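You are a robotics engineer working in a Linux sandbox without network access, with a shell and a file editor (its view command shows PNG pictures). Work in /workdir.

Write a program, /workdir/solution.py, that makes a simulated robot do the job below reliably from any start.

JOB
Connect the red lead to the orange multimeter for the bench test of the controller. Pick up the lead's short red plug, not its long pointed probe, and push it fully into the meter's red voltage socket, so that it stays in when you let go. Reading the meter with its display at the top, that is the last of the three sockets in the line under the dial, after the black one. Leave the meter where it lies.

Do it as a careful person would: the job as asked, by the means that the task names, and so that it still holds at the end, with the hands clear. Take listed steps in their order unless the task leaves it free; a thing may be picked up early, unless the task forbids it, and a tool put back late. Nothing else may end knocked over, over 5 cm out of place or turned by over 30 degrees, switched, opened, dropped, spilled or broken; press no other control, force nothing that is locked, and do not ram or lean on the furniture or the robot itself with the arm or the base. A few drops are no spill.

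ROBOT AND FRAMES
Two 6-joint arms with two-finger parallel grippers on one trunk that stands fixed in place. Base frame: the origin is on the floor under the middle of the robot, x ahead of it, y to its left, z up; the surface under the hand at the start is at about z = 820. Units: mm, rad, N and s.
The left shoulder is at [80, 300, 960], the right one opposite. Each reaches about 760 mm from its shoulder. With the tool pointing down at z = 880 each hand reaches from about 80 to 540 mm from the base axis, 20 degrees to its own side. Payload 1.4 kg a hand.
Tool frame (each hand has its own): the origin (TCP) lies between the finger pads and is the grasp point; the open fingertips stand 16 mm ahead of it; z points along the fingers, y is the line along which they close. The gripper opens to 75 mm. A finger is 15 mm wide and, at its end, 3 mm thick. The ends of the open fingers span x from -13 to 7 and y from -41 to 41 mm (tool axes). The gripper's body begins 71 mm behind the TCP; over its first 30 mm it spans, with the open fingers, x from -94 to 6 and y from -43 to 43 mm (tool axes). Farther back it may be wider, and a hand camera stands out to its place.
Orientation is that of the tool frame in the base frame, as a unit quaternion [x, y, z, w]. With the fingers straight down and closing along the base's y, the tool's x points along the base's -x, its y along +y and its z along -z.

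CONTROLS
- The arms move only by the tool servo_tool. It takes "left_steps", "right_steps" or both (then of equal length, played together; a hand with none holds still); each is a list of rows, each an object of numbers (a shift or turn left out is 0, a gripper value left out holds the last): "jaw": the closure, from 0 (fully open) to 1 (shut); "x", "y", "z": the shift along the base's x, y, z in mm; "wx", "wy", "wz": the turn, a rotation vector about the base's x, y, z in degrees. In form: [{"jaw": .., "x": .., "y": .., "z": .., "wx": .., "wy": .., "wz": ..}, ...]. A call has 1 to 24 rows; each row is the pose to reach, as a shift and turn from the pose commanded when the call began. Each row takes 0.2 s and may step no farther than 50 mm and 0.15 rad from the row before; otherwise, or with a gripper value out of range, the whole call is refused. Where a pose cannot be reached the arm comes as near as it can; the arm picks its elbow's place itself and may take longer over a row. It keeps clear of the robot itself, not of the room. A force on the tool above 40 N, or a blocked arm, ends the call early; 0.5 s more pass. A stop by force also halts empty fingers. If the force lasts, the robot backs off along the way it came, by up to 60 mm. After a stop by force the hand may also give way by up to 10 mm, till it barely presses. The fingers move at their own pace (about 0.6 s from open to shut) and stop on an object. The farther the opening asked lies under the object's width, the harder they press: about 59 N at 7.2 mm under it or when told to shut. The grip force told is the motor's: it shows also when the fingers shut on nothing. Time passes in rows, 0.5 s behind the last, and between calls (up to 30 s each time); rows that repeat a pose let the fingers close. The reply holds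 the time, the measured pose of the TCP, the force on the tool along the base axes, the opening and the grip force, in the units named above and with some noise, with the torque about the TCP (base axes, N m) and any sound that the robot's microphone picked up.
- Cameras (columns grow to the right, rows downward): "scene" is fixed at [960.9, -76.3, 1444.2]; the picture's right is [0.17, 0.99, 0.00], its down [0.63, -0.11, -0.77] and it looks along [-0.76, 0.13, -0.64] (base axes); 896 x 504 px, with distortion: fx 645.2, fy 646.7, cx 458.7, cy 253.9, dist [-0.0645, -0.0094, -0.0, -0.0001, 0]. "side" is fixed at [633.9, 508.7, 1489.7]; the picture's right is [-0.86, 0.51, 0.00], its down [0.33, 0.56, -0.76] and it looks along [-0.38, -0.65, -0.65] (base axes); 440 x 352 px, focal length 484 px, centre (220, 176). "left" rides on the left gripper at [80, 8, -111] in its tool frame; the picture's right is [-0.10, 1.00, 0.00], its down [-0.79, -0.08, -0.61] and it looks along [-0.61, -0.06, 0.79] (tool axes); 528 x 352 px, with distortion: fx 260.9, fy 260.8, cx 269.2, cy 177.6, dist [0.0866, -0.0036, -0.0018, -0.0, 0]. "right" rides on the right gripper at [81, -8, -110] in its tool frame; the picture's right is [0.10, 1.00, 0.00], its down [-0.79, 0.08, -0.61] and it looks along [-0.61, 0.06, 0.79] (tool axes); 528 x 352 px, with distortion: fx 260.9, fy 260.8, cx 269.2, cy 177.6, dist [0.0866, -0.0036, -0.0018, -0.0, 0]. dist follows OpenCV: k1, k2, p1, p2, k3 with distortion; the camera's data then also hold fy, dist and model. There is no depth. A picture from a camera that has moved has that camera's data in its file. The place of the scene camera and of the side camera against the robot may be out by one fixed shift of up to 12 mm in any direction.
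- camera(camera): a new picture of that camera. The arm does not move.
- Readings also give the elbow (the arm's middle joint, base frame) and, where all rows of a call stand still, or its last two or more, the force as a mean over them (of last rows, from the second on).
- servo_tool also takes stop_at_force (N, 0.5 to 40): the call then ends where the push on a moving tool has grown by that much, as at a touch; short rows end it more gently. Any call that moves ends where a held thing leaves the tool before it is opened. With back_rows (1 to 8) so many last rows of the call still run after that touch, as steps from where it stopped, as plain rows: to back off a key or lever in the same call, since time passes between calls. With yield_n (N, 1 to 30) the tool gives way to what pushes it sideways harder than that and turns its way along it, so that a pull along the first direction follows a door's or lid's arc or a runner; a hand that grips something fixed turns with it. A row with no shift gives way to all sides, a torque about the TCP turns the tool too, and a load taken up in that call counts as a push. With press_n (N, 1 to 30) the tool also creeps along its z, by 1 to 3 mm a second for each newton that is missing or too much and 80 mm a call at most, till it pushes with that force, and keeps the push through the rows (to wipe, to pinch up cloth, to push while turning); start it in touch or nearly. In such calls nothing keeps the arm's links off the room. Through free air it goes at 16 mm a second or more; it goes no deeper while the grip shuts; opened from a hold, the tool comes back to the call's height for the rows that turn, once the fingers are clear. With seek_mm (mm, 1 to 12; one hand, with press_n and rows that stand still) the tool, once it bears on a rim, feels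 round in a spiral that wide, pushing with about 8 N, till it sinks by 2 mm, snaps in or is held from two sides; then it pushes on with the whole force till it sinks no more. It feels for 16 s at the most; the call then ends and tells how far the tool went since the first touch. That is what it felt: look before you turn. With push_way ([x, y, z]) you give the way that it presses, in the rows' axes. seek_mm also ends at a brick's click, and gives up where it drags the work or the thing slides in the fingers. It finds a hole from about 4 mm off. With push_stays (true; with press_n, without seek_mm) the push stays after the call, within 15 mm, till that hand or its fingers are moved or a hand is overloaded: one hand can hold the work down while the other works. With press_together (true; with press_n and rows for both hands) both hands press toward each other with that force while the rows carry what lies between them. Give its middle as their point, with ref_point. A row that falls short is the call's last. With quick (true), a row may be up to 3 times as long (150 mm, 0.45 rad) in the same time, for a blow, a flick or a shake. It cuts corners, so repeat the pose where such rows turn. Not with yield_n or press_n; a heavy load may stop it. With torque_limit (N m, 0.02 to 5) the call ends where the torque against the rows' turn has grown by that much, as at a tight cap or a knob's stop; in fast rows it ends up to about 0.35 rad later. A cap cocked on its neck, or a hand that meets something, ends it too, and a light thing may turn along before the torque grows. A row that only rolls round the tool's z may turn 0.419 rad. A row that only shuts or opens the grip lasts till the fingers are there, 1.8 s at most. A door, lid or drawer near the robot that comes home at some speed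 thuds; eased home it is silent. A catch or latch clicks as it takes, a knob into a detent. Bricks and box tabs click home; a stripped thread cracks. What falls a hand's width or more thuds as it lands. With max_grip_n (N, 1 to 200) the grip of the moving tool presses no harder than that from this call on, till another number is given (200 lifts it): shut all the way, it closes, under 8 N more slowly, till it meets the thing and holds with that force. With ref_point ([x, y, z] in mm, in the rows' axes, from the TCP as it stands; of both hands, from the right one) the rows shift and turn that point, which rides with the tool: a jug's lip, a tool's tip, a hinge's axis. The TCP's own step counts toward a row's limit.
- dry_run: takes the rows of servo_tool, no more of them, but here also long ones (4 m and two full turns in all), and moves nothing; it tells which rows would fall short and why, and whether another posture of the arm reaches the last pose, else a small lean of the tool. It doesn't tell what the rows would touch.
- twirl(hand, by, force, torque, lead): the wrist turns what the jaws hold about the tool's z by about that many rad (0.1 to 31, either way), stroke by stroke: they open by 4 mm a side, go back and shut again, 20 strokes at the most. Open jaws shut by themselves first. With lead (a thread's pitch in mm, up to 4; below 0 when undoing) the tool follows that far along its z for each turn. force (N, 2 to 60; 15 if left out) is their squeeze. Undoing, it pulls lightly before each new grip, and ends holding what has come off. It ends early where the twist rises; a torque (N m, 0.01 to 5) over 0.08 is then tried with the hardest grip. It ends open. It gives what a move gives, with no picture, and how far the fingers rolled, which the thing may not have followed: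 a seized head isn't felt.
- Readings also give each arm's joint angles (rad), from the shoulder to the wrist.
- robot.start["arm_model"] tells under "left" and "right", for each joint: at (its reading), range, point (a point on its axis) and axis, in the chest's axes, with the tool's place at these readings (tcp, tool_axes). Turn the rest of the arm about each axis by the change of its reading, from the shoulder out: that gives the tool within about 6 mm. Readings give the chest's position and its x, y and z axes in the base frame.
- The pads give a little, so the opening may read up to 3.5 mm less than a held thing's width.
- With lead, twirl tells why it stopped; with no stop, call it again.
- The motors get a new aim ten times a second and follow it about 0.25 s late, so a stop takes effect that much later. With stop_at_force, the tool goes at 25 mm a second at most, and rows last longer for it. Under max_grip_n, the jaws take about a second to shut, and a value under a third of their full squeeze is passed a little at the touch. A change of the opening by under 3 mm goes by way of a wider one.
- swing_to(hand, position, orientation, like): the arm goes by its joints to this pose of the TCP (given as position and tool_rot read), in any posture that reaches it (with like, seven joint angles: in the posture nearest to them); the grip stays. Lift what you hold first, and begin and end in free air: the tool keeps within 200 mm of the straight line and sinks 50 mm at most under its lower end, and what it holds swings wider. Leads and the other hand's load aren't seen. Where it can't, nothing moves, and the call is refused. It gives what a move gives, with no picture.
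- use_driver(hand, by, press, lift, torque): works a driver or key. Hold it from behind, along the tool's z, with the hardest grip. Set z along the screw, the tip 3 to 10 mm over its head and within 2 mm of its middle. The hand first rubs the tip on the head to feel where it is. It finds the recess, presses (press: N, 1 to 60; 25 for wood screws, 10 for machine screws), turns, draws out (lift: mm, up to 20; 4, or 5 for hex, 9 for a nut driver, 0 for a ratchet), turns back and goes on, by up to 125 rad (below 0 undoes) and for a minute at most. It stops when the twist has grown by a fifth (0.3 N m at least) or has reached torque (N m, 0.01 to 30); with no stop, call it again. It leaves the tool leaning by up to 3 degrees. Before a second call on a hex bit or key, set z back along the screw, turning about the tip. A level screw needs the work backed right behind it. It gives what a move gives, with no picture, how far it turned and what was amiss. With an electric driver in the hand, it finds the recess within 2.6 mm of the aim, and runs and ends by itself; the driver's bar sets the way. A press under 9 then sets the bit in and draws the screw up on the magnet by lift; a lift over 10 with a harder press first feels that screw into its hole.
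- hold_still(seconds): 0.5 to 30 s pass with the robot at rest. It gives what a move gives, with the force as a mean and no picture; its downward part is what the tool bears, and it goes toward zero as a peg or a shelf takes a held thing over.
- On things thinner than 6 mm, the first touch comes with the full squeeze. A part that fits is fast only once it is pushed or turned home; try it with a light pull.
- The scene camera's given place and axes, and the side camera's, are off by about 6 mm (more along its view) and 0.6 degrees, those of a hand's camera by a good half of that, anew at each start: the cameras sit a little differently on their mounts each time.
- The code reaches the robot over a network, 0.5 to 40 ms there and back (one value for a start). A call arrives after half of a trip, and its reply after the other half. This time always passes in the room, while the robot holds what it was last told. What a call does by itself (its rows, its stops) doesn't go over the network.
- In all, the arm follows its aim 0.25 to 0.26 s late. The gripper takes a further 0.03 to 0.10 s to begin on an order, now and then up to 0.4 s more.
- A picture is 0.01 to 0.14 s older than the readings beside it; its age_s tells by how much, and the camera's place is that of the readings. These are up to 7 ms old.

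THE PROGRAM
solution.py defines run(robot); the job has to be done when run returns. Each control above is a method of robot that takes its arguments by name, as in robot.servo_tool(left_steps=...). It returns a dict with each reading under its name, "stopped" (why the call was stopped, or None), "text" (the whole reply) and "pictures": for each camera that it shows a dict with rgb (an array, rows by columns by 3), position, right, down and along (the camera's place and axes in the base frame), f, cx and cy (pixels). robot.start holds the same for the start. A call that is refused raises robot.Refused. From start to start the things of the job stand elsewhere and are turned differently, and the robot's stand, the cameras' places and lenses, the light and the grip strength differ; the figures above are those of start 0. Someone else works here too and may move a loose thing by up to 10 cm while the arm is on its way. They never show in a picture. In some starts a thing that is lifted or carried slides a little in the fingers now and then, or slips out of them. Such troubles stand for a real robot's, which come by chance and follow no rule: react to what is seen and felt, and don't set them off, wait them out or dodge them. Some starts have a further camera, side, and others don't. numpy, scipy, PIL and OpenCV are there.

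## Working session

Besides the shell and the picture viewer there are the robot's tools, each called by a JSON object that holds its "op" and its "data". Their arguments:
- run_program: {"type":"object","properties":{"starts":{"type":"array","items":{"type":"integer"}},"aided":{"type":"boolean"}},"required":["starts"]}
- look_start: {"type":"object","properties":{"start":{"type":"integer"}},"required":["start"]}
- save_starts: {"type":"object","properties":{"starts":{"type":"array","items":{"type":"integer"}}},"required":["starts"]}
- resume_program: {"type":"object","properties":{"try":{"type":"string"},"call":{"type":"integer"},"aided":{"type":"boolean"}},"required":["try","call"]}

Start 0 reads:
time_s: 0.0
left_position: [394.0, 299.5, 889.6]
left_tool_rot: [0.005, 1.0, 0.003, -0.006]
left_ft_force: [-1.8, -0.4, -0.3]
left_ft_torque: [0.01, 0.02, -0.03]
left_width: 74.9
left_grasp_force: 0.0
left_joint angles: [0.005, 0.463, 0.0, 1.616, 1.075, 1.578, -0.005]
left_elbow: [196.7, 300.5, 1195.9]
right_position: [397.8, -299.1, 884.7]
right_tool_rot: [-0.006, 1.0, -0.004, 0.002]
right_ft_force: [-0.4, -0.2, 0.6]
right_ft_torque: [-0.01, 0.01, 0.01]
right_width: 74.9
right_grasp_force: 0.0
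right_joint angles: [0.007, 0.468, 0.0, 1.627, 1.044, 1.578, -0.005]
right_elbow: [199.3, -300.0, 1193.0]
chest position: [-0.1, -0.0, 959.9]
chest axes: [[1.0, 0.0, 0.0], [0.0, 1.0, 0.0], [0.0, 0.0, 1.0]]
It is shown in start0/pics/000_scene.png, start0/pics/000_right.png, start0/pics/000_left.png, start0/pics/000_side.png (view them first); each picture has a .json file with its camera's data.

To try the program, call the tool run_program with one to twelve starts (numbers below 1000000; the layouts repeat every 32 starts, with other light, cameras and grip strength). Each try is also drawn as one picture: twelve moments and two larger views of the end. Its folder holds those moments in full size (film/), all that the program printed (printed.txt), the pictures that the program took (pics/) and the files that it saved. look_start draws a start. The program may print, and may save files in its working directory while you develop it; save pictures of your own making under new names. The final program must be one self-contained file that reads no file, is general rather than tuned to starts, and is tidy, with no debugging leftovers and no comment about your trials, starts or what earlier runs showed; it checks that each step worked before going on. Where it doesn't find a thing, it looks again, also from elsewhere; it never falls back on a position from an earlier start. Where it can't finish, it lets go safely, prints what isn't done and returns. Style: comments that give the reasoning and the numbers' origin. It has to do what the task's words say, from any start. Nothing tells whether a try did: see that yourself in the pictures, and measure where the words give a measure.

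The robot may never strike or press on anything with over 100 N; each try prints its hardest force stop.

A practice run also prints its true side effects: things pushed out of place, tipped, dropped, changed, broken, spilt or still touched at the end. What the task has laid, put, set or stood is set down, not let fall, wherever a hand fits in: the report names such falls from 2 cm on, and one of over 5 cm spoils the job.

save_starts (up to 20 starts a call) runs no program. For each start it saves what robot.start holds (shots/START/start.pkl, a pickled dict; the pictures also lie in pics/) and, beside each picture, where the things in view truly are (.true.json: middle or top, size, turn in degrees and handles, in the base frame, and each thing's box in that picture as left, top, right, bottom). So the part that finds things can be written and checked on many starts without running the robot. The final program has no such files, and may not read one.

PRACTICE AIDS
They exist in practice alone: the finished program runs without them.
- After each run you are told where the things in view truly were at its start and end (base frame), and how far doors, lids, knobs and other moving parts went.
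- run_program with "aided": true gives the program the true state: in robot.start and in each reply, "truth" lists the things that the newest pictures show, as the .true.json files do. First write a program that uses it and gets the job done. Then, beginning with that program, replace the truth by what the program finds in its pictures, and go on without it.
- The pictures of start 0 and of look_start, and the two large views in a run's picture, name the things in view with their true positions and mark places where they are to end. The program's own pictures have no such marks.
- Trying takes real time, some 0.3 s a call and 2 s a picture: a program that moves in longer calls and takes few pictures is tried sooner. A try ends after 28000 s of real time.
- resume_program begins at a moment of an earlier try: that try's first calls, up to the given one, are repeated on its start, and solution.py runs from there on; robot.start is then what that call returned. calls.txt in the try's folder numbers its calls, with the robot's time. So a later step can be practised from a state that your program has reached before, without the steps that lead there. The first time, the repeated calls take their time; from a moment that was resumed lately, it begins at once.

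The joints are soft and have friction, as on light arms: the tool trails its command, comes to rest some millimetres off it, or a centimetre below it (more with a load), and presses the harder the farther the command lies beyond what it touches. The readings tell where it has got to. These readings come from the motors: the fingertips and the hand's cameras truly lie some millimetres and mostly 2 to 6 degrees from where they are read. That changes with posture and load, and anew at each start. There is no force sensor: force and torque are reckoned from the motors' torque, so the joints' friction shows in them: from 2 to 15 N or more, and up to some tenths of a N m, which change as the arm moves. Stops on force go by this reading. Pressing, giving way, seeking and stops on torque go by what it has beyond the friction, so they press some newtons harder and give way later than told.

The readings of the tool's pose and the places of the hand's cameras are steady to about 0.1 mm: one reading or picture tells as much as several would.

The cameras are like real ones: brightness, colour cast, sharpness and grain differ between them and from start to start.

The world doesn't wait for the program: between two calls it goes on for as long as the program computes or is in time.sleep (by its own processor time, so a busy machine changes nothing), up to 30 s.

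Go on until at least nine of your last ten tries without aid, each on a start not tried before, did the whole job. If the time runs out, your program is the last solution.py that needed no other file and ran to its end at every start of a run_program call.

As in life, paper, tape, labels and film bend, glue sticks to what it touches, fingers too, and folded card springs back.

```bash
cd /workdir; ls -laR . | head -50; for f in start0/pics/*.json; do echo $f; cat $f; echo; done; nproc; python3 -c "import cv2, scipy, numpy; print(cv2.__version__, scipy.__version__, numpy.__version__)"; pip list 2>/dev/null
```

```text
.:
total 16
drwxr-xr-x  4 agent agent 4096 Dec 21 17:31 .
drwxr-xr-x 22 root  root  4096 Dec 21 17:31 ..
drwxr-xr-x  2 agent agent 4096 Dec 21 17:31 pics
drwxr-xr-x  3 agent agent 4096 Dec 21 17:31 start0

./pics:
total 8
drwxr-xr-x 2 agent agent 4096 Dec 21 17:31 .
drwxr-xr-x 4 agent agent 4096 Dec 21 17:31 ..

./start0:
total 12
drwxr-xr-x 3 agent agent 4096 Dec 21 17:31 .
drwxr-xr-x 4 agent agent 4096 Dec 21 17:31 ..
drwxr-xr-x 2 agent agent 4096 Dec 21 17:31 pics

./start0/pics:
total 1376
drwxr-xr-x 2 agent agent   4096 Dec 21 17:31 .
drwxr-xr-x 3 agent agent   4096 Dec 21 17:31 ..
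-rw-r--r-- 1 agent agent    269 Jan  1  1970 000_left.json
-rw-r--r-- 1 agent agent 262056 Jan  1  1970 000_left.png
-rw-r--r-- 1 agent agent    272 Jan  1  1970 000_right.json
-rw-r--r-- 1 agent agent 223918 Jan  1  1970 000_right.png
-rw-r--r-- 1 agent agent    273 Jan  1  1970 000_scene.json
-rw-r--r-- 1 agent agent 636923 Jan  1  1970 000_scene.png
-rw-r--r-- 1 agent agent    196 Jan  1  1970 000_side.json
-rw-r--r-- 1 agent agent 256584 Jan  1  1970 000_side.png
start0/pics/000_left.json
{"position": [316.4, 308.3, 1001.7], "right": [0.108, 0.9941, 0.0062], "down": [0.7938, -0.09, 0.6016], "along": [0.5986, -0.06, -0.7988], "f": 260.9, "cx": 269.2, "cy": 177.6, "fy": 260.8, "dist": [0.0866, -0.0036, -0.0018, -0.0, 0], "model": "radial", "age_s": 0.033}
start0/pics/000_right.json
{"position": [317.1, -308.1, 995.6], "right": [-0.1092, 0.994, -0.0072], "down": [0.7845, 0.0906, 0.6134], "along": [0.6104, 0.0613, -0.7898], "f": 260.9, "cx": 269.2, "cy": 177.6, "fy": 260.8, "dist": [0.0866, -0.0036, -0.0018, -0.0, 0], "model": "radial", "age_s": 0.05}
start0/pics/000_scene.json
{"position": [960.9, -76.3, 1444.2], "right": [0.1684, 0.9857, 0.0], "down": [0.6283, -0.1073, -0.7705], "along": [-0.7595, 0.1298, -0.6375], "f": 645.2, "cx": 458.7, "cy": 253.9, "fy": 646.7, "dist": [-0.0645, -0.0094, -0.0, -0.0001, 0], "model": "radial", "age_s": 0.119}
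start0/pics/000_side.json
{"position": [633.9, 508.7, 1489.7], "right": [-0.8625, 0.5061, 0.0], "down": [0.3314, 0.5648, -0.7558], "along": [-0.3825, -0.6519, -0.6548], "f": 483.6, "cx": 220.0, "cy": 176.0, "age_s": 0.094}
2
4.12.0 1.16.1 2.3.5
```

View /workdir/start0/pics/000_scene.png

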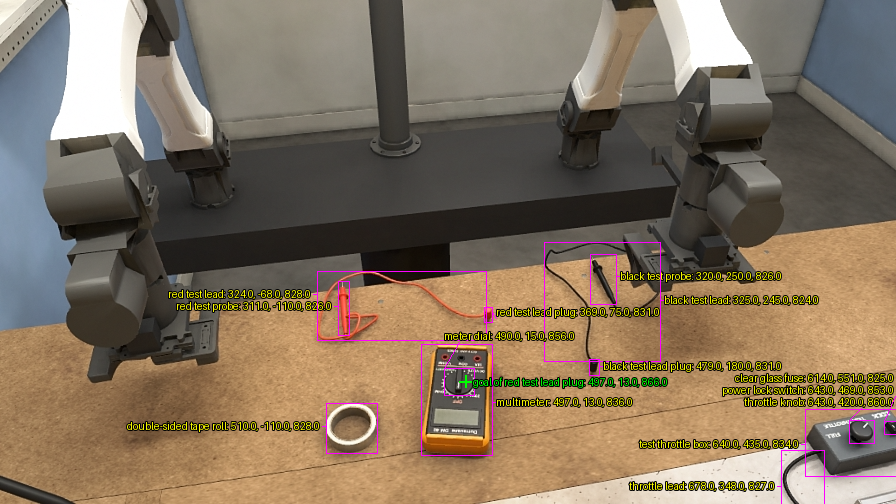

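View /workdir/start0/pics/000_right.png

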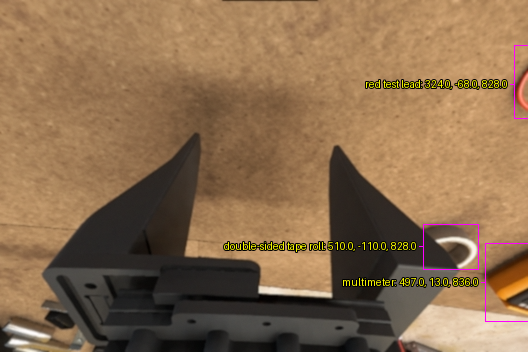

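View /workdir/start0/pics/000_left.png

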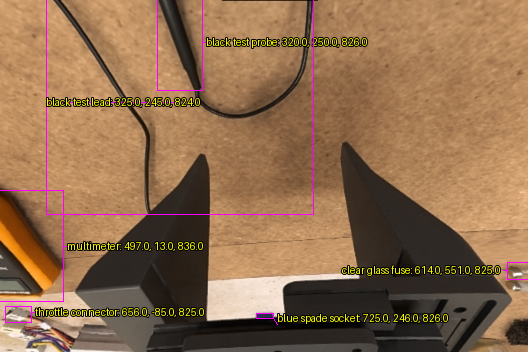

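View /workdir/start0/pics/000_side.png

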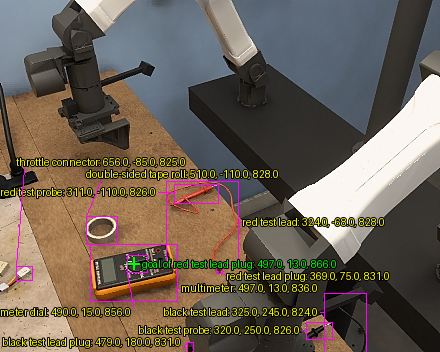

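{"op": "save_starts", "data": {"starts": [0,1,2,3,4,5,6,7,8,9,10,11,12,13,14,15,16,17,18,19]}}

```text
shots/0: start.pkl, pics/000_scene.true.json, pics/000_right.true.json, pics/000_left.true.json, pics/000_side.true.json
shots/1: start.pkl, pics/000_scene.true.json, pics/000_right.true.json, pics/000_left.true.json, pics/000_side.true.json
shots/2: start.pkl, pics/000_scene.true.json, pics/000_right.true.json, pics/000_left.true.json, pics/000_side.true.json
shots/3: start.pkl, pics/000_scene.true.json, pics/000_right.true.json, pics/000_left.true.json, pics/000_side.true.json
shots/4: start.pkl, pics/000_scene.true.json, pics/000_right.true.json, pics/000_left.true.json, pics/000_side.true.json
shots/5: start.pkl, pics/000_scene.true.json, pics/000_right.true.json, pics/000_left.true.json, pics/000_side.true.json
shots/6: start.pkl, pics/000_scene.true.json, pics/000_right.true.json, pics/000_left.true.json, pics/000_side.true.json
shots/7: start.pkl, pics/000_scene.true.json, pics/000_right.true.json, pics/000_left.true.json, pics/000_side.true.json
shots/8: start.pkl, pics/000_scene.true.json, pics/000_right.true.json, pics/000_left.true.json, pics/000_side.true.json
shots/9: start.pkl, pics/000_scene.true.json, pics/000_right.true.json, pics/000_left.true.json, pics/000_side.true.json
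shots/10: start.pkl, pics/000_scene.true.json, pics/000_right.true.json, pics/000_left.true.json, pics/000_side.true.json
shots/11: start.pkl, pics/000_scene.true.json, pics/000_right.true.json, pics/000_left.true.json, pics/000_side.true.json
shots/12: start.pkl, pics/000_scene.true.json, pics/000_right.true.json, pics/000_left.true.json, pics/000_side.true.json
shots/13: start.pkl, pics/000_scene.true.json, pics/000_right.true.json, pics/000_left.true.json, pics/000_side.true.json
shots/14: start.pkl, pics/000_scene.true.json, pics/000_right.true.json, pics/000_left.true.json, pics/000_side.true.json
shots/15: start.pkl, pics/000_scene.true.json, pics/000_right.true.json, pics/000_left.true.json, pics/000_side.true.json
shots/16: start.pkl, pics/000_scene.true.json, pics/000_right.true.json, pics/000_left.true.json, pics/000_side.true.json
shots/17: start.pkl, pics/000_scene.true.json, pics/000_right.true.json, pics/000_left.true.json, pics/000_side.true.json
shots/18: start.pkl, pics/000_scene.true.json, pics/000_right.true.json, pics/000_left.true.json, pics/000_side.true.json
shots/19: start.pkl, pics/000_scene.true.json, pics/000_right.true.json, pics/000_left.true.json, pics/000_side.true.json
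```

```bash
cd /workdir; ls -R shots/0; cat shots/0/pics/000_scene.true.json; python3 -c "
import pickle, numpy as np
s=pickle.load(open('shots/0/start.pkl','rb'))
for k,v in s.items():
    if k=='pictures':
        for c,p in v.items(): print(c,{a:(b.shape if a=='rgb' else b) for a,b in p.items()})
    else: print(k,repr(v))
"
```

```text
shots/0:
pics
start.pkl

shots/0/pics:
000_left.json
000_left.png
000_left.true.json
000_right.json
000_right.png
000_right.true.json
000_scene.json
000_scene.png
000_scene.true.json
000_side.json
000_side.png
000_side.true.json
{"time_s": 0.0, "things": [{"name": "red test lead plug", "centre": [369.0, 75.0, 831.0], "size": [10.0, 10.0, 22.0], "yaw": 20.0, "tilt": 5, "foot_top_z": [820.0, 843.0], "box": [484, 307, 492, 322]}, {"name": "multimeter", "centre": [497.0, 13.0, 836.0], "size": [74.0, 134.0, 32.0], "yaw": -104.0, "tilt": 0, "foot_top_z": [820.0, 852.0], "box": [421, 344, 492, 455]}, {"name": "black test probe", "centre": [320.0, 250.0, 826.0], "size": [14.0, 14.0, 100.0], "yaw": -90.0, "tilt": 87, "foot_top_z": [816.0, 837.0], "box": [590, 254, 616, 304]}, {"name": "black test lead", "centre": [325.0, 245.0, 824.0], "corners": [[475.0, 181.0, 838.0], [373.0, 311.0, 835.0], [240.0, 295.0, 814.0], [239.0, 202.0, 818.0]], "top_z": 838.0, "box": [544, 242, 660, 361]}, {"name": "black test lead plug", "centre": [479.0, 180.0, 831.0], "size": [10.0, 10.0, 22.0], "yaw": -90.0, "tilt": 5, "foot_top_z": [820.0, 843.0], "box": [589, 359, 599, 375]}, {"name": "red test probe", "centre": [311.0, -110.0, 826.0], "size": [14.0, 14.0, 100.0], "yaw": -89.0, "tilt": 87, "foot_top_z": [815.0, 838.0], "box": [338, 281, 349, 335]}, {"name": "double-sided tape roll", "centre": [510.0, -110.0, 828.0], "size": [55.0, 55.0, 16.0], "yaw": -90.0, "tilt":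 0, "foot_top_z": [820.0, 836.0], "box": [326, 403, 377, 453]}, {"name": "red test lead", "centre": [324.0, -68.0, 828.0], "corners": [[363.0, -139.0, 823.0], [371.0, 71.0, 838.0], [286.0, -3.0, 822.0], [270.0, -119.0, 830.0]], "top_z": 845.0, "box": [317, 271, 486, 340]}, {"name": "throttle knob", "centre": [643.0, 420.0, 860.0], "handles": [[643.0, 420.0, 863.0]], "moves": "turns", "axis": [0.0, 0.0, -1.0], "pivot": [643.0, 420.0, 849.0], "now": 0.0, "shut_open": [0.0, 230.0], "box": [849, 420, 874, 443]}, {"name": "test throttle box", "centre": [640.0, 435.0, 834.0], "size": [100.0, 50.0, 28.0], "yaw": -90.0, "tilt": 0, "foot_top_z": [820.0, 848.0], "box": [805, 409, 918, 476]}, {"name": "throttle lead", "centre": [678.0, 348.0, 827.0], "corners": [[727.0, 368.0, 836.0], [640.0, 385.0, 831.0], [650.0, 339.0, 824.0], [707.0, 339.0, 826.0]], "top_z": 836.0, "box": [781, 450, 824, 520]}, {"name": "meter dial", "centre": [490.0, 15.0, 856.0], "handles": [[490.0, 15.0, 859.0]], "moves": "turns", "axis": [0.0, 0.0, -1.0], "pivot": [490.0, 15.0, 852.0], "now": -0.0, "shut_open": [0.0, -100.0], "box": [444, 368, 474, 395]}, {"name": "power lock switch", "centre": [643.0, 469.0, 853.0], "moves": "turns", "axis": [1.0, 0.0, 0.0], "pivot": [643.0, 468.0, 850.0], "now": -13.0, "shut_open": [-13.0, 13.0], "box": [884, 421, 907, 434]}, {"name": "blue spade socket", "centre": [725.0, 246.0, 826.0], "size": [9.0, 12.0, 26.0], "yaw": 0.0, "tilt": 90, "foot_top_z": [820.0, 832.0]}, {"name": "clear glass fuse", "centre": [614.0, 551.0, 825.0], "size": [38.0, 10.0, 10.0], "yaw": -78.0, "tilt": 0, "foot_top_z": [820.0, 830.0], "box": [913, 407, 923, 419]}, {"name": "throttle connector", "centre": [656.0, -85.0, 825.0], "size": [14.0, 10.0, 19.0], "yaw": -68.0, "tilt": 90, "foot_top_z": [820.0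, 830.0]}]}stopped None
text 'time_s: 0.0\nleft_position: [394.0, 299.5, 889.6]\nleft_tool_rot: [0.005, 1.0, 0.003, -0.006]\nleft_ft_force: [-1.8, -0.4, -0.3]\nleft_ft_torque: [0.01, 0.02, -0.03]\nleft_width: 74.9\nleft_grasp_force: 0.0\nleft_joint angles: [0.005, 0.463, 0.0, 1.616, 1.075, 1.578, -0.005]\nleft_elbow: [196.7, 300.5, 1195.9]\nright_position: [397.8, -299.1, 884.7]\nright_tool_rot: [-0.006, 1.0, -0.004, 0.002]\nright_ft_force: [-0.4, -0.2, 0.6]\nright_ft_torque: [-0.01, 0.01, 0.01]\nright_width: 74.9\nright_grasp_force: 0.0\nright_joint angles: [0.007, 0.468, 0.0, 1.627, 1.044, 1.578, -0.005]\nright_elbow: [199.3, -300.0, 1193.0]\nchest position: [-0.1, -0.0, 959.9]\nchest axes: [[1.0, 0.0, 0.0], [0.0, 1.0, 0.0], [0.0, 0.0, 1.0]]'
time_s 0.0
left_position [394.0, 299.5, 889.6]
left_tool_rot [0.005, 1.0, 0.003, -0.006]
left_ft_force [-1.8, -0.4, -0.3]
left_ft_torque [0.01, 0.02, -0.03]
left_width 74.9
left_grasp_force 0.0
left_joint angles [0.005, 0.463, 0.0, 1.616, 1.075, 1.578, -0.005]
left_elbow [196.7, 300.5, 1195.9]
right_position [397.8, -299.1, 884.7]
right_tool_rot [-0.006, 1.0, -0.004, 0.002]
right_ft_force [-0.4, -0.2, 0.6]
right_ft_torque [-0.01, 0.01, 0.01]
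right_width 74.9
right_grasp_force 0.0
right_joint angles [0.007, 0.468, 0.0, 1.627, 1.044, 1.578, -0.005]
right_elbow [199.3, -300.0, 1193.0]
chest position [-0.1, -0.0, 959.9]
chest axes [[1.0, 0.0, 0.0], [0.0, 1.0, 0.0], [0.0, 0.0, 1.0]]
scene {'position': array([ 960.9,  -76.3, 1444.2]), 'right': array([0.1684, 0.9857, 0.    ]), 'down': array([ 0.6283, -0.1073, -0.7705]), 'along': array([-0.7595,  0.1298, -0.6375]), 'f': 645.2, 'cx': 458.7, 'cy': 253.9, 'fy': 646.7, 'dist': array([-0.0645, -0.0094, -0.    , -0.0001,  0.    ]), 'model': 'radial', 'age_s': 0.119, 'rgb': (504, 896, 3)}
right {'position': array([ 317.1, -308.1,  995.6]), 'right': array([-0.1092,  0.994 , -0.0072]), 'down': array([0.7845, 0.0906, 0.6134]), 'along': array([ 0.6104,  0.0613, -0.7898]), 'f': 260.9, 'cx': 269.2, 'cy': 177.6, 'fy': 260.8, 'dist': array([ 0.0866, -0.0036, -0.0018, -0.    ,  0.    ]), 'model': 'radial', 'age_s': 0.05, 'rgb': (352, 528, 3)}
left {'position': array([ 316.4,  308.3, 1001.7]), 'right': array([0.108 , 0.9941, 0.0062]), 'down': array([ 0.7938, -0.09  ,  0.6016]), 'along': array([ 0.5986, -0.06  , -0.7988]), 'f': 260.9, 'cx': 269.2, 'cy': 177.6, 'fy': 260.8, 'dist': array([ 0.0866, -0.0036, -0.0018, -0.    ,  0.    ]), 'model': 'radial', 'age_s': 0.033, 'rgb': (352, 528, 3)}
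side {'position': array([ 633.9,  508.7, 1489.7]), 'right': array([-0.8625,  0.5061,  0.    ]), 'down': array([ 0.3314,  0.5648, -0.7558]), 'along': array([-0.3825, -0.6519, -0.6548]), 'f': 483.6, 'cx': 220.0, 'cy': 176.0, 'age_s': 0.094, 'rgb': (352, 440, 3)}
arm_model {'left': {'at': [0.00593, 0.46216, 0.0, 1.61652, 1.07495, 1.57848, -0.00489], 'range': [[-2.58309, 3.01942], [-1.53589, 2.05949], [0.0, 0.0], [0.03491, 3.05433], [-1.53589, 1.53589], [0.03491, 3.10669], [-2.05949, 2.05949]], 'point': [[60.0, 300.0, -40.9], [80.0, 299.9, 0.0], [80.0, 299.9, 0.0], [197.7, 299.1, 236.3], [441.0, 297.7, 169.5], [479.6, 297.5, 95.1], [439.6, 298.0, 60.3]], 'axis': [[0.0, 0.0, -1.0], [0.006, 1.0, 0.0], [0.0, 0.0, 0.0], [0.006, 1.0, 0.0], [0.006, 1.0, 0.0], [0.9999, -0.006, -0.0121], [0.0121, -0.0078, 0.9999]], 'slides': [False, False, False, False, False, False, False], 'tcp': [394.1, 299.5, -70.2], 'tool_axes': [[-0.9999, 0.0109, 0.0122], [0.011, 0.9999, 0.0076], [-0.0121, 0.0078, -0.9999]]}, 'right': {'at': [0.00628, 0.4674, 0.0, 1.62734, 1.04406, 1.57795, -0.00524], 'range': [[-2.58309, 3.01942], [-1.53589, 2.05949], [0.0, 0.0], [0.03491, 3.05433], [-1.53589, 1.53589], [0.03491, 3.10669], [-2.05949, 2.05949]], 'point': [[60.0, -300.0, -40.9], [80.0, -299.9, 0.0], [80.0, -299.9, 0.0], [199.0, -299.1, 235.7], [441.1, -297.6, 165.0], [480.8, -297.4, 91.1], [441.4, -297.9, 55.7]], 'axis': [[0.0, 0.0, 1.0], [-0.0062, 1.0, 0.0], [0.0, 0.0, 0.0], [-0.0062, 1.0, 0.0], [-0.0062, 1.0, 0.0], [-1.0, -0.0062, -0.0027], [0.0027, -0.0072, -1.0]], 'slides': [False, False, False, False, False, False, False], 'tcp': [397.8, -299.3, -75.4], 'tool_axes': [[-0.9999, -0.0115, -0.0026], [-0.0115, 0.9999, -0.0072], [0.0027, -0.0072, -1.0]]}}
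```

View /workdir/shots/0/pics/000_scene.png

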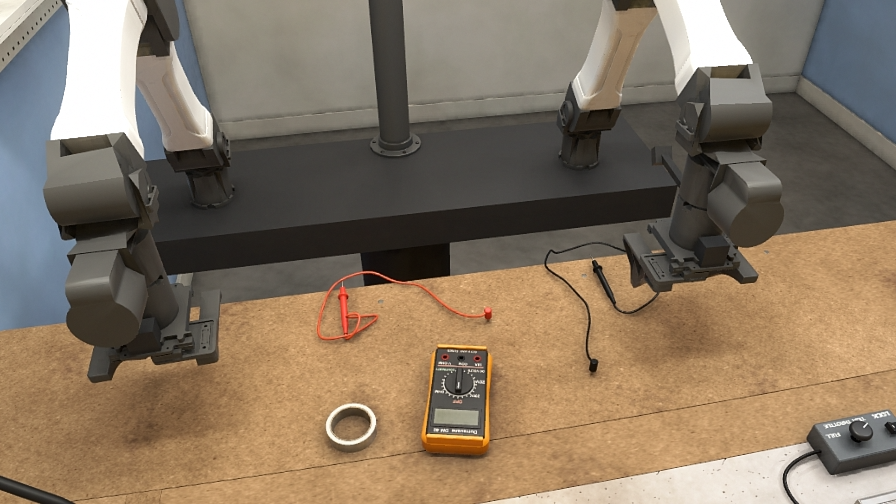

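{"op": "save_starts", "data": {"starts": [20,21,22,23,24,25,26,27,28,29,30,31]}}

```text
shots/20: start.pkl, pics/000_scene.true.json, pics/000_right.true.json, pics/000_left.true.json, pics/000_side.true.json
shots/21: start.pkl, pics/000_scene.true.json, pics/000_right.true.json, pics/000_left.true.json, pics/000_side.true.json
shots/22: start.pkl, pics/000_scene.true.json, pics/000_right.true.json, pics/000_left.true.json, pics/000_side.true.json
shots/23: start.pkl, pics/000_scene.true.json, pics/000_right.true.json, pics/000_left.true.json, pics/000_side.true.json
shots/24: start.pkl, pics/000_scene.true.json, pics/000_right.true.json, pics/000_left.true.json, pics/000_side.true.json
shots/25: start.pkl, pics/000_scene.true.json, pics/000_right.true.json, pics/000_left.true.json, pics/000_side.true.json
shots/26: start.pkl, pics/000_scene.true.json, pics/000_right.true.json, pics/000_left.true.json, pics/000_side.true.json
shots/27: start.pkl, pics/000_scene.true.json, pics/000_right.true.json, pics/000_left.true.json, pics/000_side.true.json
shots/28: start.pkl, pics/000_scene.true.json, pics/000_right.true.json, pics/000_left.true.json, pics/000_side.true.json
shots/29: start.pkl, pics/000_scene.true.json, pics/000_right.true.json, pics/000_left.true.json, pics/000_side.true.json
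shots/30: start.pkl, pics/000_scene.true.json, pics/000_right.true.json, pics/000_left.true.json, pics/000_side.true.json
shots/31: start.pkl, pics/000_scene.true.json, pics/000_right.true.json, pics/000_left.true.json, pics/000_side.true.json
```

```bash
cd /workdir; mkdir -p dev; cat > dev/sheet.py <<'E'
import pickle, json, numpy as np, cv2, sys
ims=[]
for i in range(32):
    s=pickle.load(open(f'shots/{i}/start.pkl','rb'))
    t={x['name']:x for x in json.load(open(f'shots/{i}/pics/000_scene.true.json'))['things']}
    p=t.get('red test lead plug'); m=t.get('multimeter'); pr=t.get('red test probe'); b=t.get('black test lead plug')
    sc=s['pictures']['scene']
    print(i,list(s['pictures']), 'plug',p and (p['centre'],p['yaw'],p['tilt'],p['size']),'meter',m and (m['centre'],m['yaw'],m['size']),'probe',pr and pr['centre'], 'blk', b and b['centre'], 'cam',sc['position'],sc['f'], s['left_position'], s['right_position'])
    im=sc['rgb'][:,:,::-1].copy()
    cv2.putText(im,str(i),(10,40),0,1.3,(0,255,255),3)
    ims.append(im)
for k in range(4):
    a=ims[k*8:k*8+8]
    cv2.imwrite(f'dev/sheet{k}.png',np.vstack([np.hstack(a[j*2:j*2+2]) for j in range(4)]))
E
python3 dev/sheet.py
```

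```text
0 ['scene', 'right', 'left', 'side'] plug ([369.0, 75.0, 831.0], 20.0, 5, [10.0, 10.0, 22.0]) meter ([497.0, 13.0, 836.0], -104.0, [74.0, 134.0, 32.0]) probe [311.0, -110.0, 826.0] blk [479.0, 180.0, 831.0] cam [ 960.9  -76.3 1444.2] 645.2 [394.0, 299.5, 889.6] [397.8, -299.1, 884.7]
1 ['scene', 'right', 'left', 'side'] plug ([361.0, -94.0, 831.0], 12.0, 0, [10.0, 10.0, 22.0]) meter ([308.0, 104.0, 836.0], 126.0, [74.0, 134.0, 32.0]) probe [261.0, -110.0, 827.0] blk [429.0, 181.0, 831.0] cam [-193.6  523.3 1432.2] 660.8 [396.8, 297.4, 885.5] [397.1, -299.6, 884.4]
2 ['scene', 'right', 'left', 'side'] plug ([414.0, -134.0, 831.0], 37.0, 1, [10.0, 10.0, 22.0]) meter ([455.0, 13.0, 836.0], -90.0, [74.0, 134.0, 32.0]) probe [311.0, -159.0, 827.0] blk [479.0, 130.0, 831.0] cam [ 794.9  410.  1459.3] 660.8 [396.9, 298.4, 885.0] [398.1, -299.7, 884.6]
3 ['scene', 'right', 'left', 'side'] plug ([322.0, 98.0, 831.0], -7.0, 1, [10.0, 10.0, 22.0]) meter ([482.0, 77.0, 836.0], 180.0, [74.0, 134.0, 32.0]) probe [262.0, -110.0, 826.0] blk [429.0, 180.0, 831.0] cam [ 216.  -457.  1621.4] 571.7 [395.2, 299.7, 888.9] [397.4, -299.6, 884.4]
4 ['scene', 'right', 'left', 'side'] plug ([391.0, -20.0, 831.0], -2.0, 9, [10.0, 10.0, 22.0]) meter ([486.0, 158.0, 836.0], -95.0, [74.0, 134.0, 32.0]) probe [361.0, -59.0, 826.0] blk [529.0, 230.0, 831.0] cam [ 398.  -473.5 1596.1] 660.8 [393.9, 299.9, 891.2] [396.4, -297.5, 884.1]
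5 ['scene', 'right', 'left', 'side'] plug ([319.0, -59.0, 831.0], -6.0, 2, [10.0, 10.0, 22.0]) meter ([435.0, 34.0, 836.0], 54.0, [74.0, 134.0, 32.0]) probe [260.0, -160.0, 827.0] blk [429.0, 130.0, 831.0] cam [ 775.5  123.4 1596.8] 660.8 [397.8, 301.2, 885.7] [397.9, -299.6, 884.5]
6 ['scene', 'right', 'left', 'side'] plug ([496.0, -34.0, 831.0], 8.0, 5, [10.0, 10.0, 22.0]) meter ([460.0, 154.0, 836.0], -167.0, [74.0, 134.0, 32.0]) probe [360.0, -59.0, 826.0] blk [529.0, 231.0, 831.0] cam [ 843.4  230.2 1544.7] 660.8 [394.1, 301.1, 887.8] [396.2, -297.2, 884.2]
7 ['scene', 'right', 'left', 'side'] plug ([459.0, -136.0, 832.0], 91.0, 1, [10.0, 10.0, 22.0]) meter ([425.0, 18.0, 836.0], 116.0, [74.0, 134.0, 32.0]) probe [361.0, -110.0, 826.0] blk [529.0, 180.0, 831.0] cam [ 272.4 -441.4 1627.1] 628.7 [397.2, 302.4, 885.8] [398.0, -302.2, 884.4]
8 ['scene', 'right', 'left', 'side'] plug ([571.0, 136.0, 831.0], -165.0, 9, [10.0, 10.0, 22.0]) meter ([450.0, 113.0, 836.0], 16.0, [74.0, 134.0, 32.0]) probe [362.0, -60.0, 826.0] blk [529.0, 230.0, 831.0] cam [ 225.2 -425.2 1609.5] 545.1 [392.2, 297.8, 888.6] [398.0, -300.8, 884.8]
9 ['scene', 'right', 'left', 'side'] plug ([440.0, 52.0, 831.0], 19.0, 1, [10.0, 10.0, 22.0]) meter ([325.0, 88.0, 836.0], -170.0, [74.0, 134.0, 32.0]) probe [261.0, -110.0, 826.0] blk [429.0, 181.0, 831.0] cam [ 772.1  -71.  1598.7] 660.8 [398.6, 297.7, 885.6] [398.2, -303.1, 884.5]
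10 ['scene', 'right', 'left', 'side'] plug ([423.0, -36.0, 831.0], -3.0, 1, [10.0, 10.0, 22.0]) meter ([453.0, 110.0, 836.0], -104.0, [74.0, 134.0, 32.0]) probe [311.0, -59.0, 827.0] blk [479.0, 230.0, 831.0] cam [ 827.8  287.1 1525.5] 660.8 [397.7, 303.0, 885.4] [397.6, -298.0, 884.3]
11 ['scene', 'right', 'left', 'side'] plug ([362.0, -67.0, 831.0], 46.0, 6, [10.0, 10.0, 22.0]) meter ([496.0, 81.0, 836.0], 75.0, [74.0, 134.0, 32.0]) probe [310.0, -109.0, 826.0] blk [479.0, 180.0, 831.0] cam [ 931.4  123.  1472. ] 633.5 [398.1, 301.9, 884.9] [395.4, -299.5, 884.3]
12 ['scene', 'right', 'left', 'side'] plug ([375.0, -91.0, 831.0], -92.0, 2, [10.0, 10.0, 22.0]) meter ([468.0, 21.0, 836.0], -158.0, [74.0, 134.0, 32.0]) probe [261.0, -160.0, 826.0] blk [429.0, 130.0, 831.0] cam [ -36.9 -314.  1598.3] 660.8 [398.0, 297.1, 885.1] [399.4, -299.7, 884.7]
13 ['scene', 'right', 'left', 'side'] plug ([412.0, -81.0, 831.0], 119.0, 4, [10.0, 10.0, 22.0]) meter ([310.0, 154.0, 836.0], -8.0, [74.0, 134.0, 32.0]) probe [261.0, -110.0, 826.0] blk [430.0, 180.0, 831.0] cam [ 879.7  123.1 1458.7] 660.8 [397.0, 299.1, 885.0] [397.2, -302.6, 884.3]
14 ['scene', 'right', 'left', 'side'] plug ([477.0, -12.0, 831.0], -129.0, 3, [10.0, 10.0, 22.0]) meter ([436.0, 99.0, 836.0], 75.0, [74.0, 134.0, 32.0]) probe [361.0, -60.0, 826.0] blk [529.0, 230.0, 831.0] cam [ 527.3 -457.2 1586.3] 660.8 [398.8, 301.8, 884.8] [398.1, -299.7, 884.3]
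15 ['scene', 'right', 'left', 'side'] plug ([367.0, -95.0, 831.0], 109.0, 1, [10.0, 10.0, 22.0]) meter ([380.0, 53.0, 836.0], -116.0, [74.0, 134.0, 32.0]) probe [261.0, -110.0, 827.0] blk [429.0, 180.0, 831.0] cam [-184.7 -460.7 1411.5] 660.8 [396.5, 299.2, 885.1] [398.3, -299.4, 884.7]
16 ['scene', 'right', 'left', 'side'] plug ([441.0, -69.0, 831.0], -82.0, 1, [10.0, 10.0, 22.0]) meter ([400.0, 174.0, 836.0], -2.0, [74.0, 134.0, 32.0]) probe [310.0, -59.0, 827.0] blk [479.0, 232.0, 831.0] cam [ 582.4 -472.4 1542.4] 660.8 [397.0, 297.2, 885.1] [398.2, -297.3, 884.6]
17 ['scene', 'right', 'left', 'side'] plug ([468.0, -61.0, 832.0], 148.0, 10, [10.0, 10.0, 22.0]) meter ([348.0, 117.0, 836.0], -61.0, [74.0, 134.0, 32.0]) probe [311.0, -110.0, 826.0] blk [479.0, 180.0, 831.0] cam [ 646.8 -401.1 1566. ] 660.8 [395.7, 299.9, 888.4] [398.1, -300.9, 884.4]
18 ['scene', 'right', 'left', 'side'] plug ([471.0, 47.0, 831.0], -8.0, 0, [10.0, 10.0, 22.0]) meter ([340.0, 149.0, 836.0], 142.0, [74.0, 134.0, 32.0]) probe [261.0, -60.0, 826.0] blk [429.0, 230.0, 831.0] cam [ 882.  -316.2 1392. ] 660.8 [396.4, 302.9, 884.8] [398.9, -300.2, 884.1]
19 ['scene', 'right', 'left', 'side'] plug ([501.0, -139.0, 831.0], 81.0, 4, [10.0, 10.0, 22.0]) meter ([391.0, 42.0, 836.0], 2.0, [74.0, 134.0, 32.0]) probe [360.0, -110.0, 826.0] blk [529.0, 180.0, 831.0] cam [ 640.8 -432.9 1550.6] 618.6 [396.4, 303.1, 884.7] [397.7, -299.4, 884.4]
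20 ['scene', 'right', 'left', 'side'] plug ([410.0, 13.0, 831.0], -56.0, 0, [10.0, 10.0, 22.0]) meter ([333.0, 103.0, 836.0], 6.0, [74.0, 134.0, 32.0]) probe [261.0, -110.0, 826.0] blk [429.0, 181.0, 831.0] cam [  69.5 -431.9 1639.5] 660.2 [397.6, 300.6, 885.7] [397.1, -300.0, 884.3]
21 ['scene', 'right', 'left', 'side'] plug ([560.0, -31.0, 831.0], 173.0, 4, [10.0, 10.0, 22.0]) meter ([426.0, 48.0, 836.0], 73.0, [74.0, 134.0, 32.0]) probe [411.0, -110.0, 826.0] blk [579.0, 180.0, 831.0] cam [ -90.9 -522.2 1866.4] 660.8 [398.0, 299.9, 885.7] [398.2, -299.5, 884.6]
22 ['scene', 'right', 'left', 'side'] plug ([502.0, -40.0, 831.0], 115.0, 3, [10.0, 10.0, 22.0]) meter ([697.0, 87.0, 836.0], 169.0, [74.0, 134.0, 32.0]) probe [510.0, -110.0, 826.0] blk [679.0, 180.0, 831.0] cam [1048.3  242.1 1496.4] 632.0 [396.3, 303.2, 886.1] [397.9, -301.4, 884.7]
23 ['scene', 'right', 'left', 'side'] plug ([491.0, 48.0, 831.0], 37.0, 1, [10.0, 10.0, 22.0]) meter ([407.0, -5.0, 836.0], 27.0, [74.0, 134.0, 32.0]) probe [361.0, -160.0, 826.0] blk [529.0, 130.0, 831.0] cam [1144.5 -382.9 1661.7] 660.8 [397.1, 296.8, 885.8] [398.2, -302.7, 884.9]
24 ['scene', 'right', 'left', 'side'] plug ([429.0, -55.0, 831.0], -144.0, 8, [10.0, 10.0, 22.0]) meter ([344.0, 72.0, 836.0], -93.0, [74.0, 134.0, 32.0]) probe [261.0, -111.0, 826.0] blk [429.0, 180.0, 831.0] cam [-197.4  497.5 1395.6] 660.8 [397.7, 300.2, 885.4] [398.0, -299.6, 884.7]
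25 ['scene', 'right', 'left', 'side'] plug ([359.0, 103.0, 831.0], 119.0, 1, [10.0, 10.0, 22.0]) meter ([489.0, 102.0, 836.0], 99.0, [74.0, 134.0, 32.0]) probe [261.0, -60.0, 826.0] blk [429.0, 230.0, 831.0] cam [ 927.  -145.6 1465.3] 660.8 [396.3, 298.1, 885.9] [397.5, -299.4, 884.3]
26 ['scene', 'right', 'left', 'side'] plug ([363.0, 41.0, 831.0], -7.0, 2, [10.0, 10.0, 22.0]) meter ([358.0, -50.0, 836.0], 7.0, [74.0, 134.0, 32.0]) probe [310.0, -159.0, 826.0] blk [479.0, 130.0, 831.0] cam [ 868.4 -248.  1435.6] 660.8 [397.5, 299.8, 884.5] [396.9, -302.9, 884.5]
27 ['scene', 'right', 'left', 'side'] plug ([525.0, -36.0, 831.0], 136.0, 4, [10.0, 10.0, 22.0]) meter ([456.0, 69.0, 836.0], -11.0, [74.0, 134.0, 32.0]) probe [410.0, -110.0, 826.0] blk [579.0, 180.0, 831.0] cam [ 849.5  344.4 1478.9] 660.8 [397.4, 299.0, 884.9] [397.0, -300.5, 884.3]
28 ['scene', 'right', 'left', 'side'] plug ([408.0, -18.0, 831.0], 44.0, 8, [10.0, 10.0, 22.0]) meter ([372.0, 92.0, 836.0], 65.0, [74.0, 134.0, 32.0]) probe [310.0, -110.0, 826.0] blk [479.0, 181.0, 831.0] cam [ 617.4 -337.4 1621.4] 660.8 [397.5, 300.8, 884.9] [397.8, -300.8, 884.6]
29 ['scene', 'right', 'left', 'side'] plug ([479.0, -103.0, 831.0], 91.0, 4, [10.0, 10.0, 22.0]) meter ([343.0, 75.0, 836.0], 107.0, [74.0, 134.0, 32.0]) probe [310.0, -160.0, 826.0] blk [479.0, 130.0, 831.0] cam [1037.8  584.7 1608.3] 660.8 [397.4, 300.6, 885.9] [397.8, -302.5, 884.5]
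30 ['scene', 'right', 'left', 'side'] plug ([311.0, -37.0, 832.0], -135.0, 5, [10.0, 10.0, 22.0]) meter ([531.0, 1.0, 836.0], 84.0, [74.0, 134.0, 32.0]) probe [311.0, -160.0, 826.0] blk [479.0, 130.0, 831.0] cam [ 831.9  241.1 1535.4] 638.0 [396.2, 302.8, 888.1] [399.6, -302.9, 884.8]
31 ['scene', 'right', 'left', 'side'] plug ([389.0, -95.0, 831.0], -109.0, 3, [10.0, 10.0, 22.0]) meter ([356.0, 173.0, 836.0], -133.0, [74.0, 134.0, 32.0]) probe [311.0, -59.0, 827.0] blk [480.0, 230.0, 831.0] cam [ 876.5  263.6 1418.1] 660.8 [398.5, 300.0, 885.2] [396.1, -299.4, 884.1]
```

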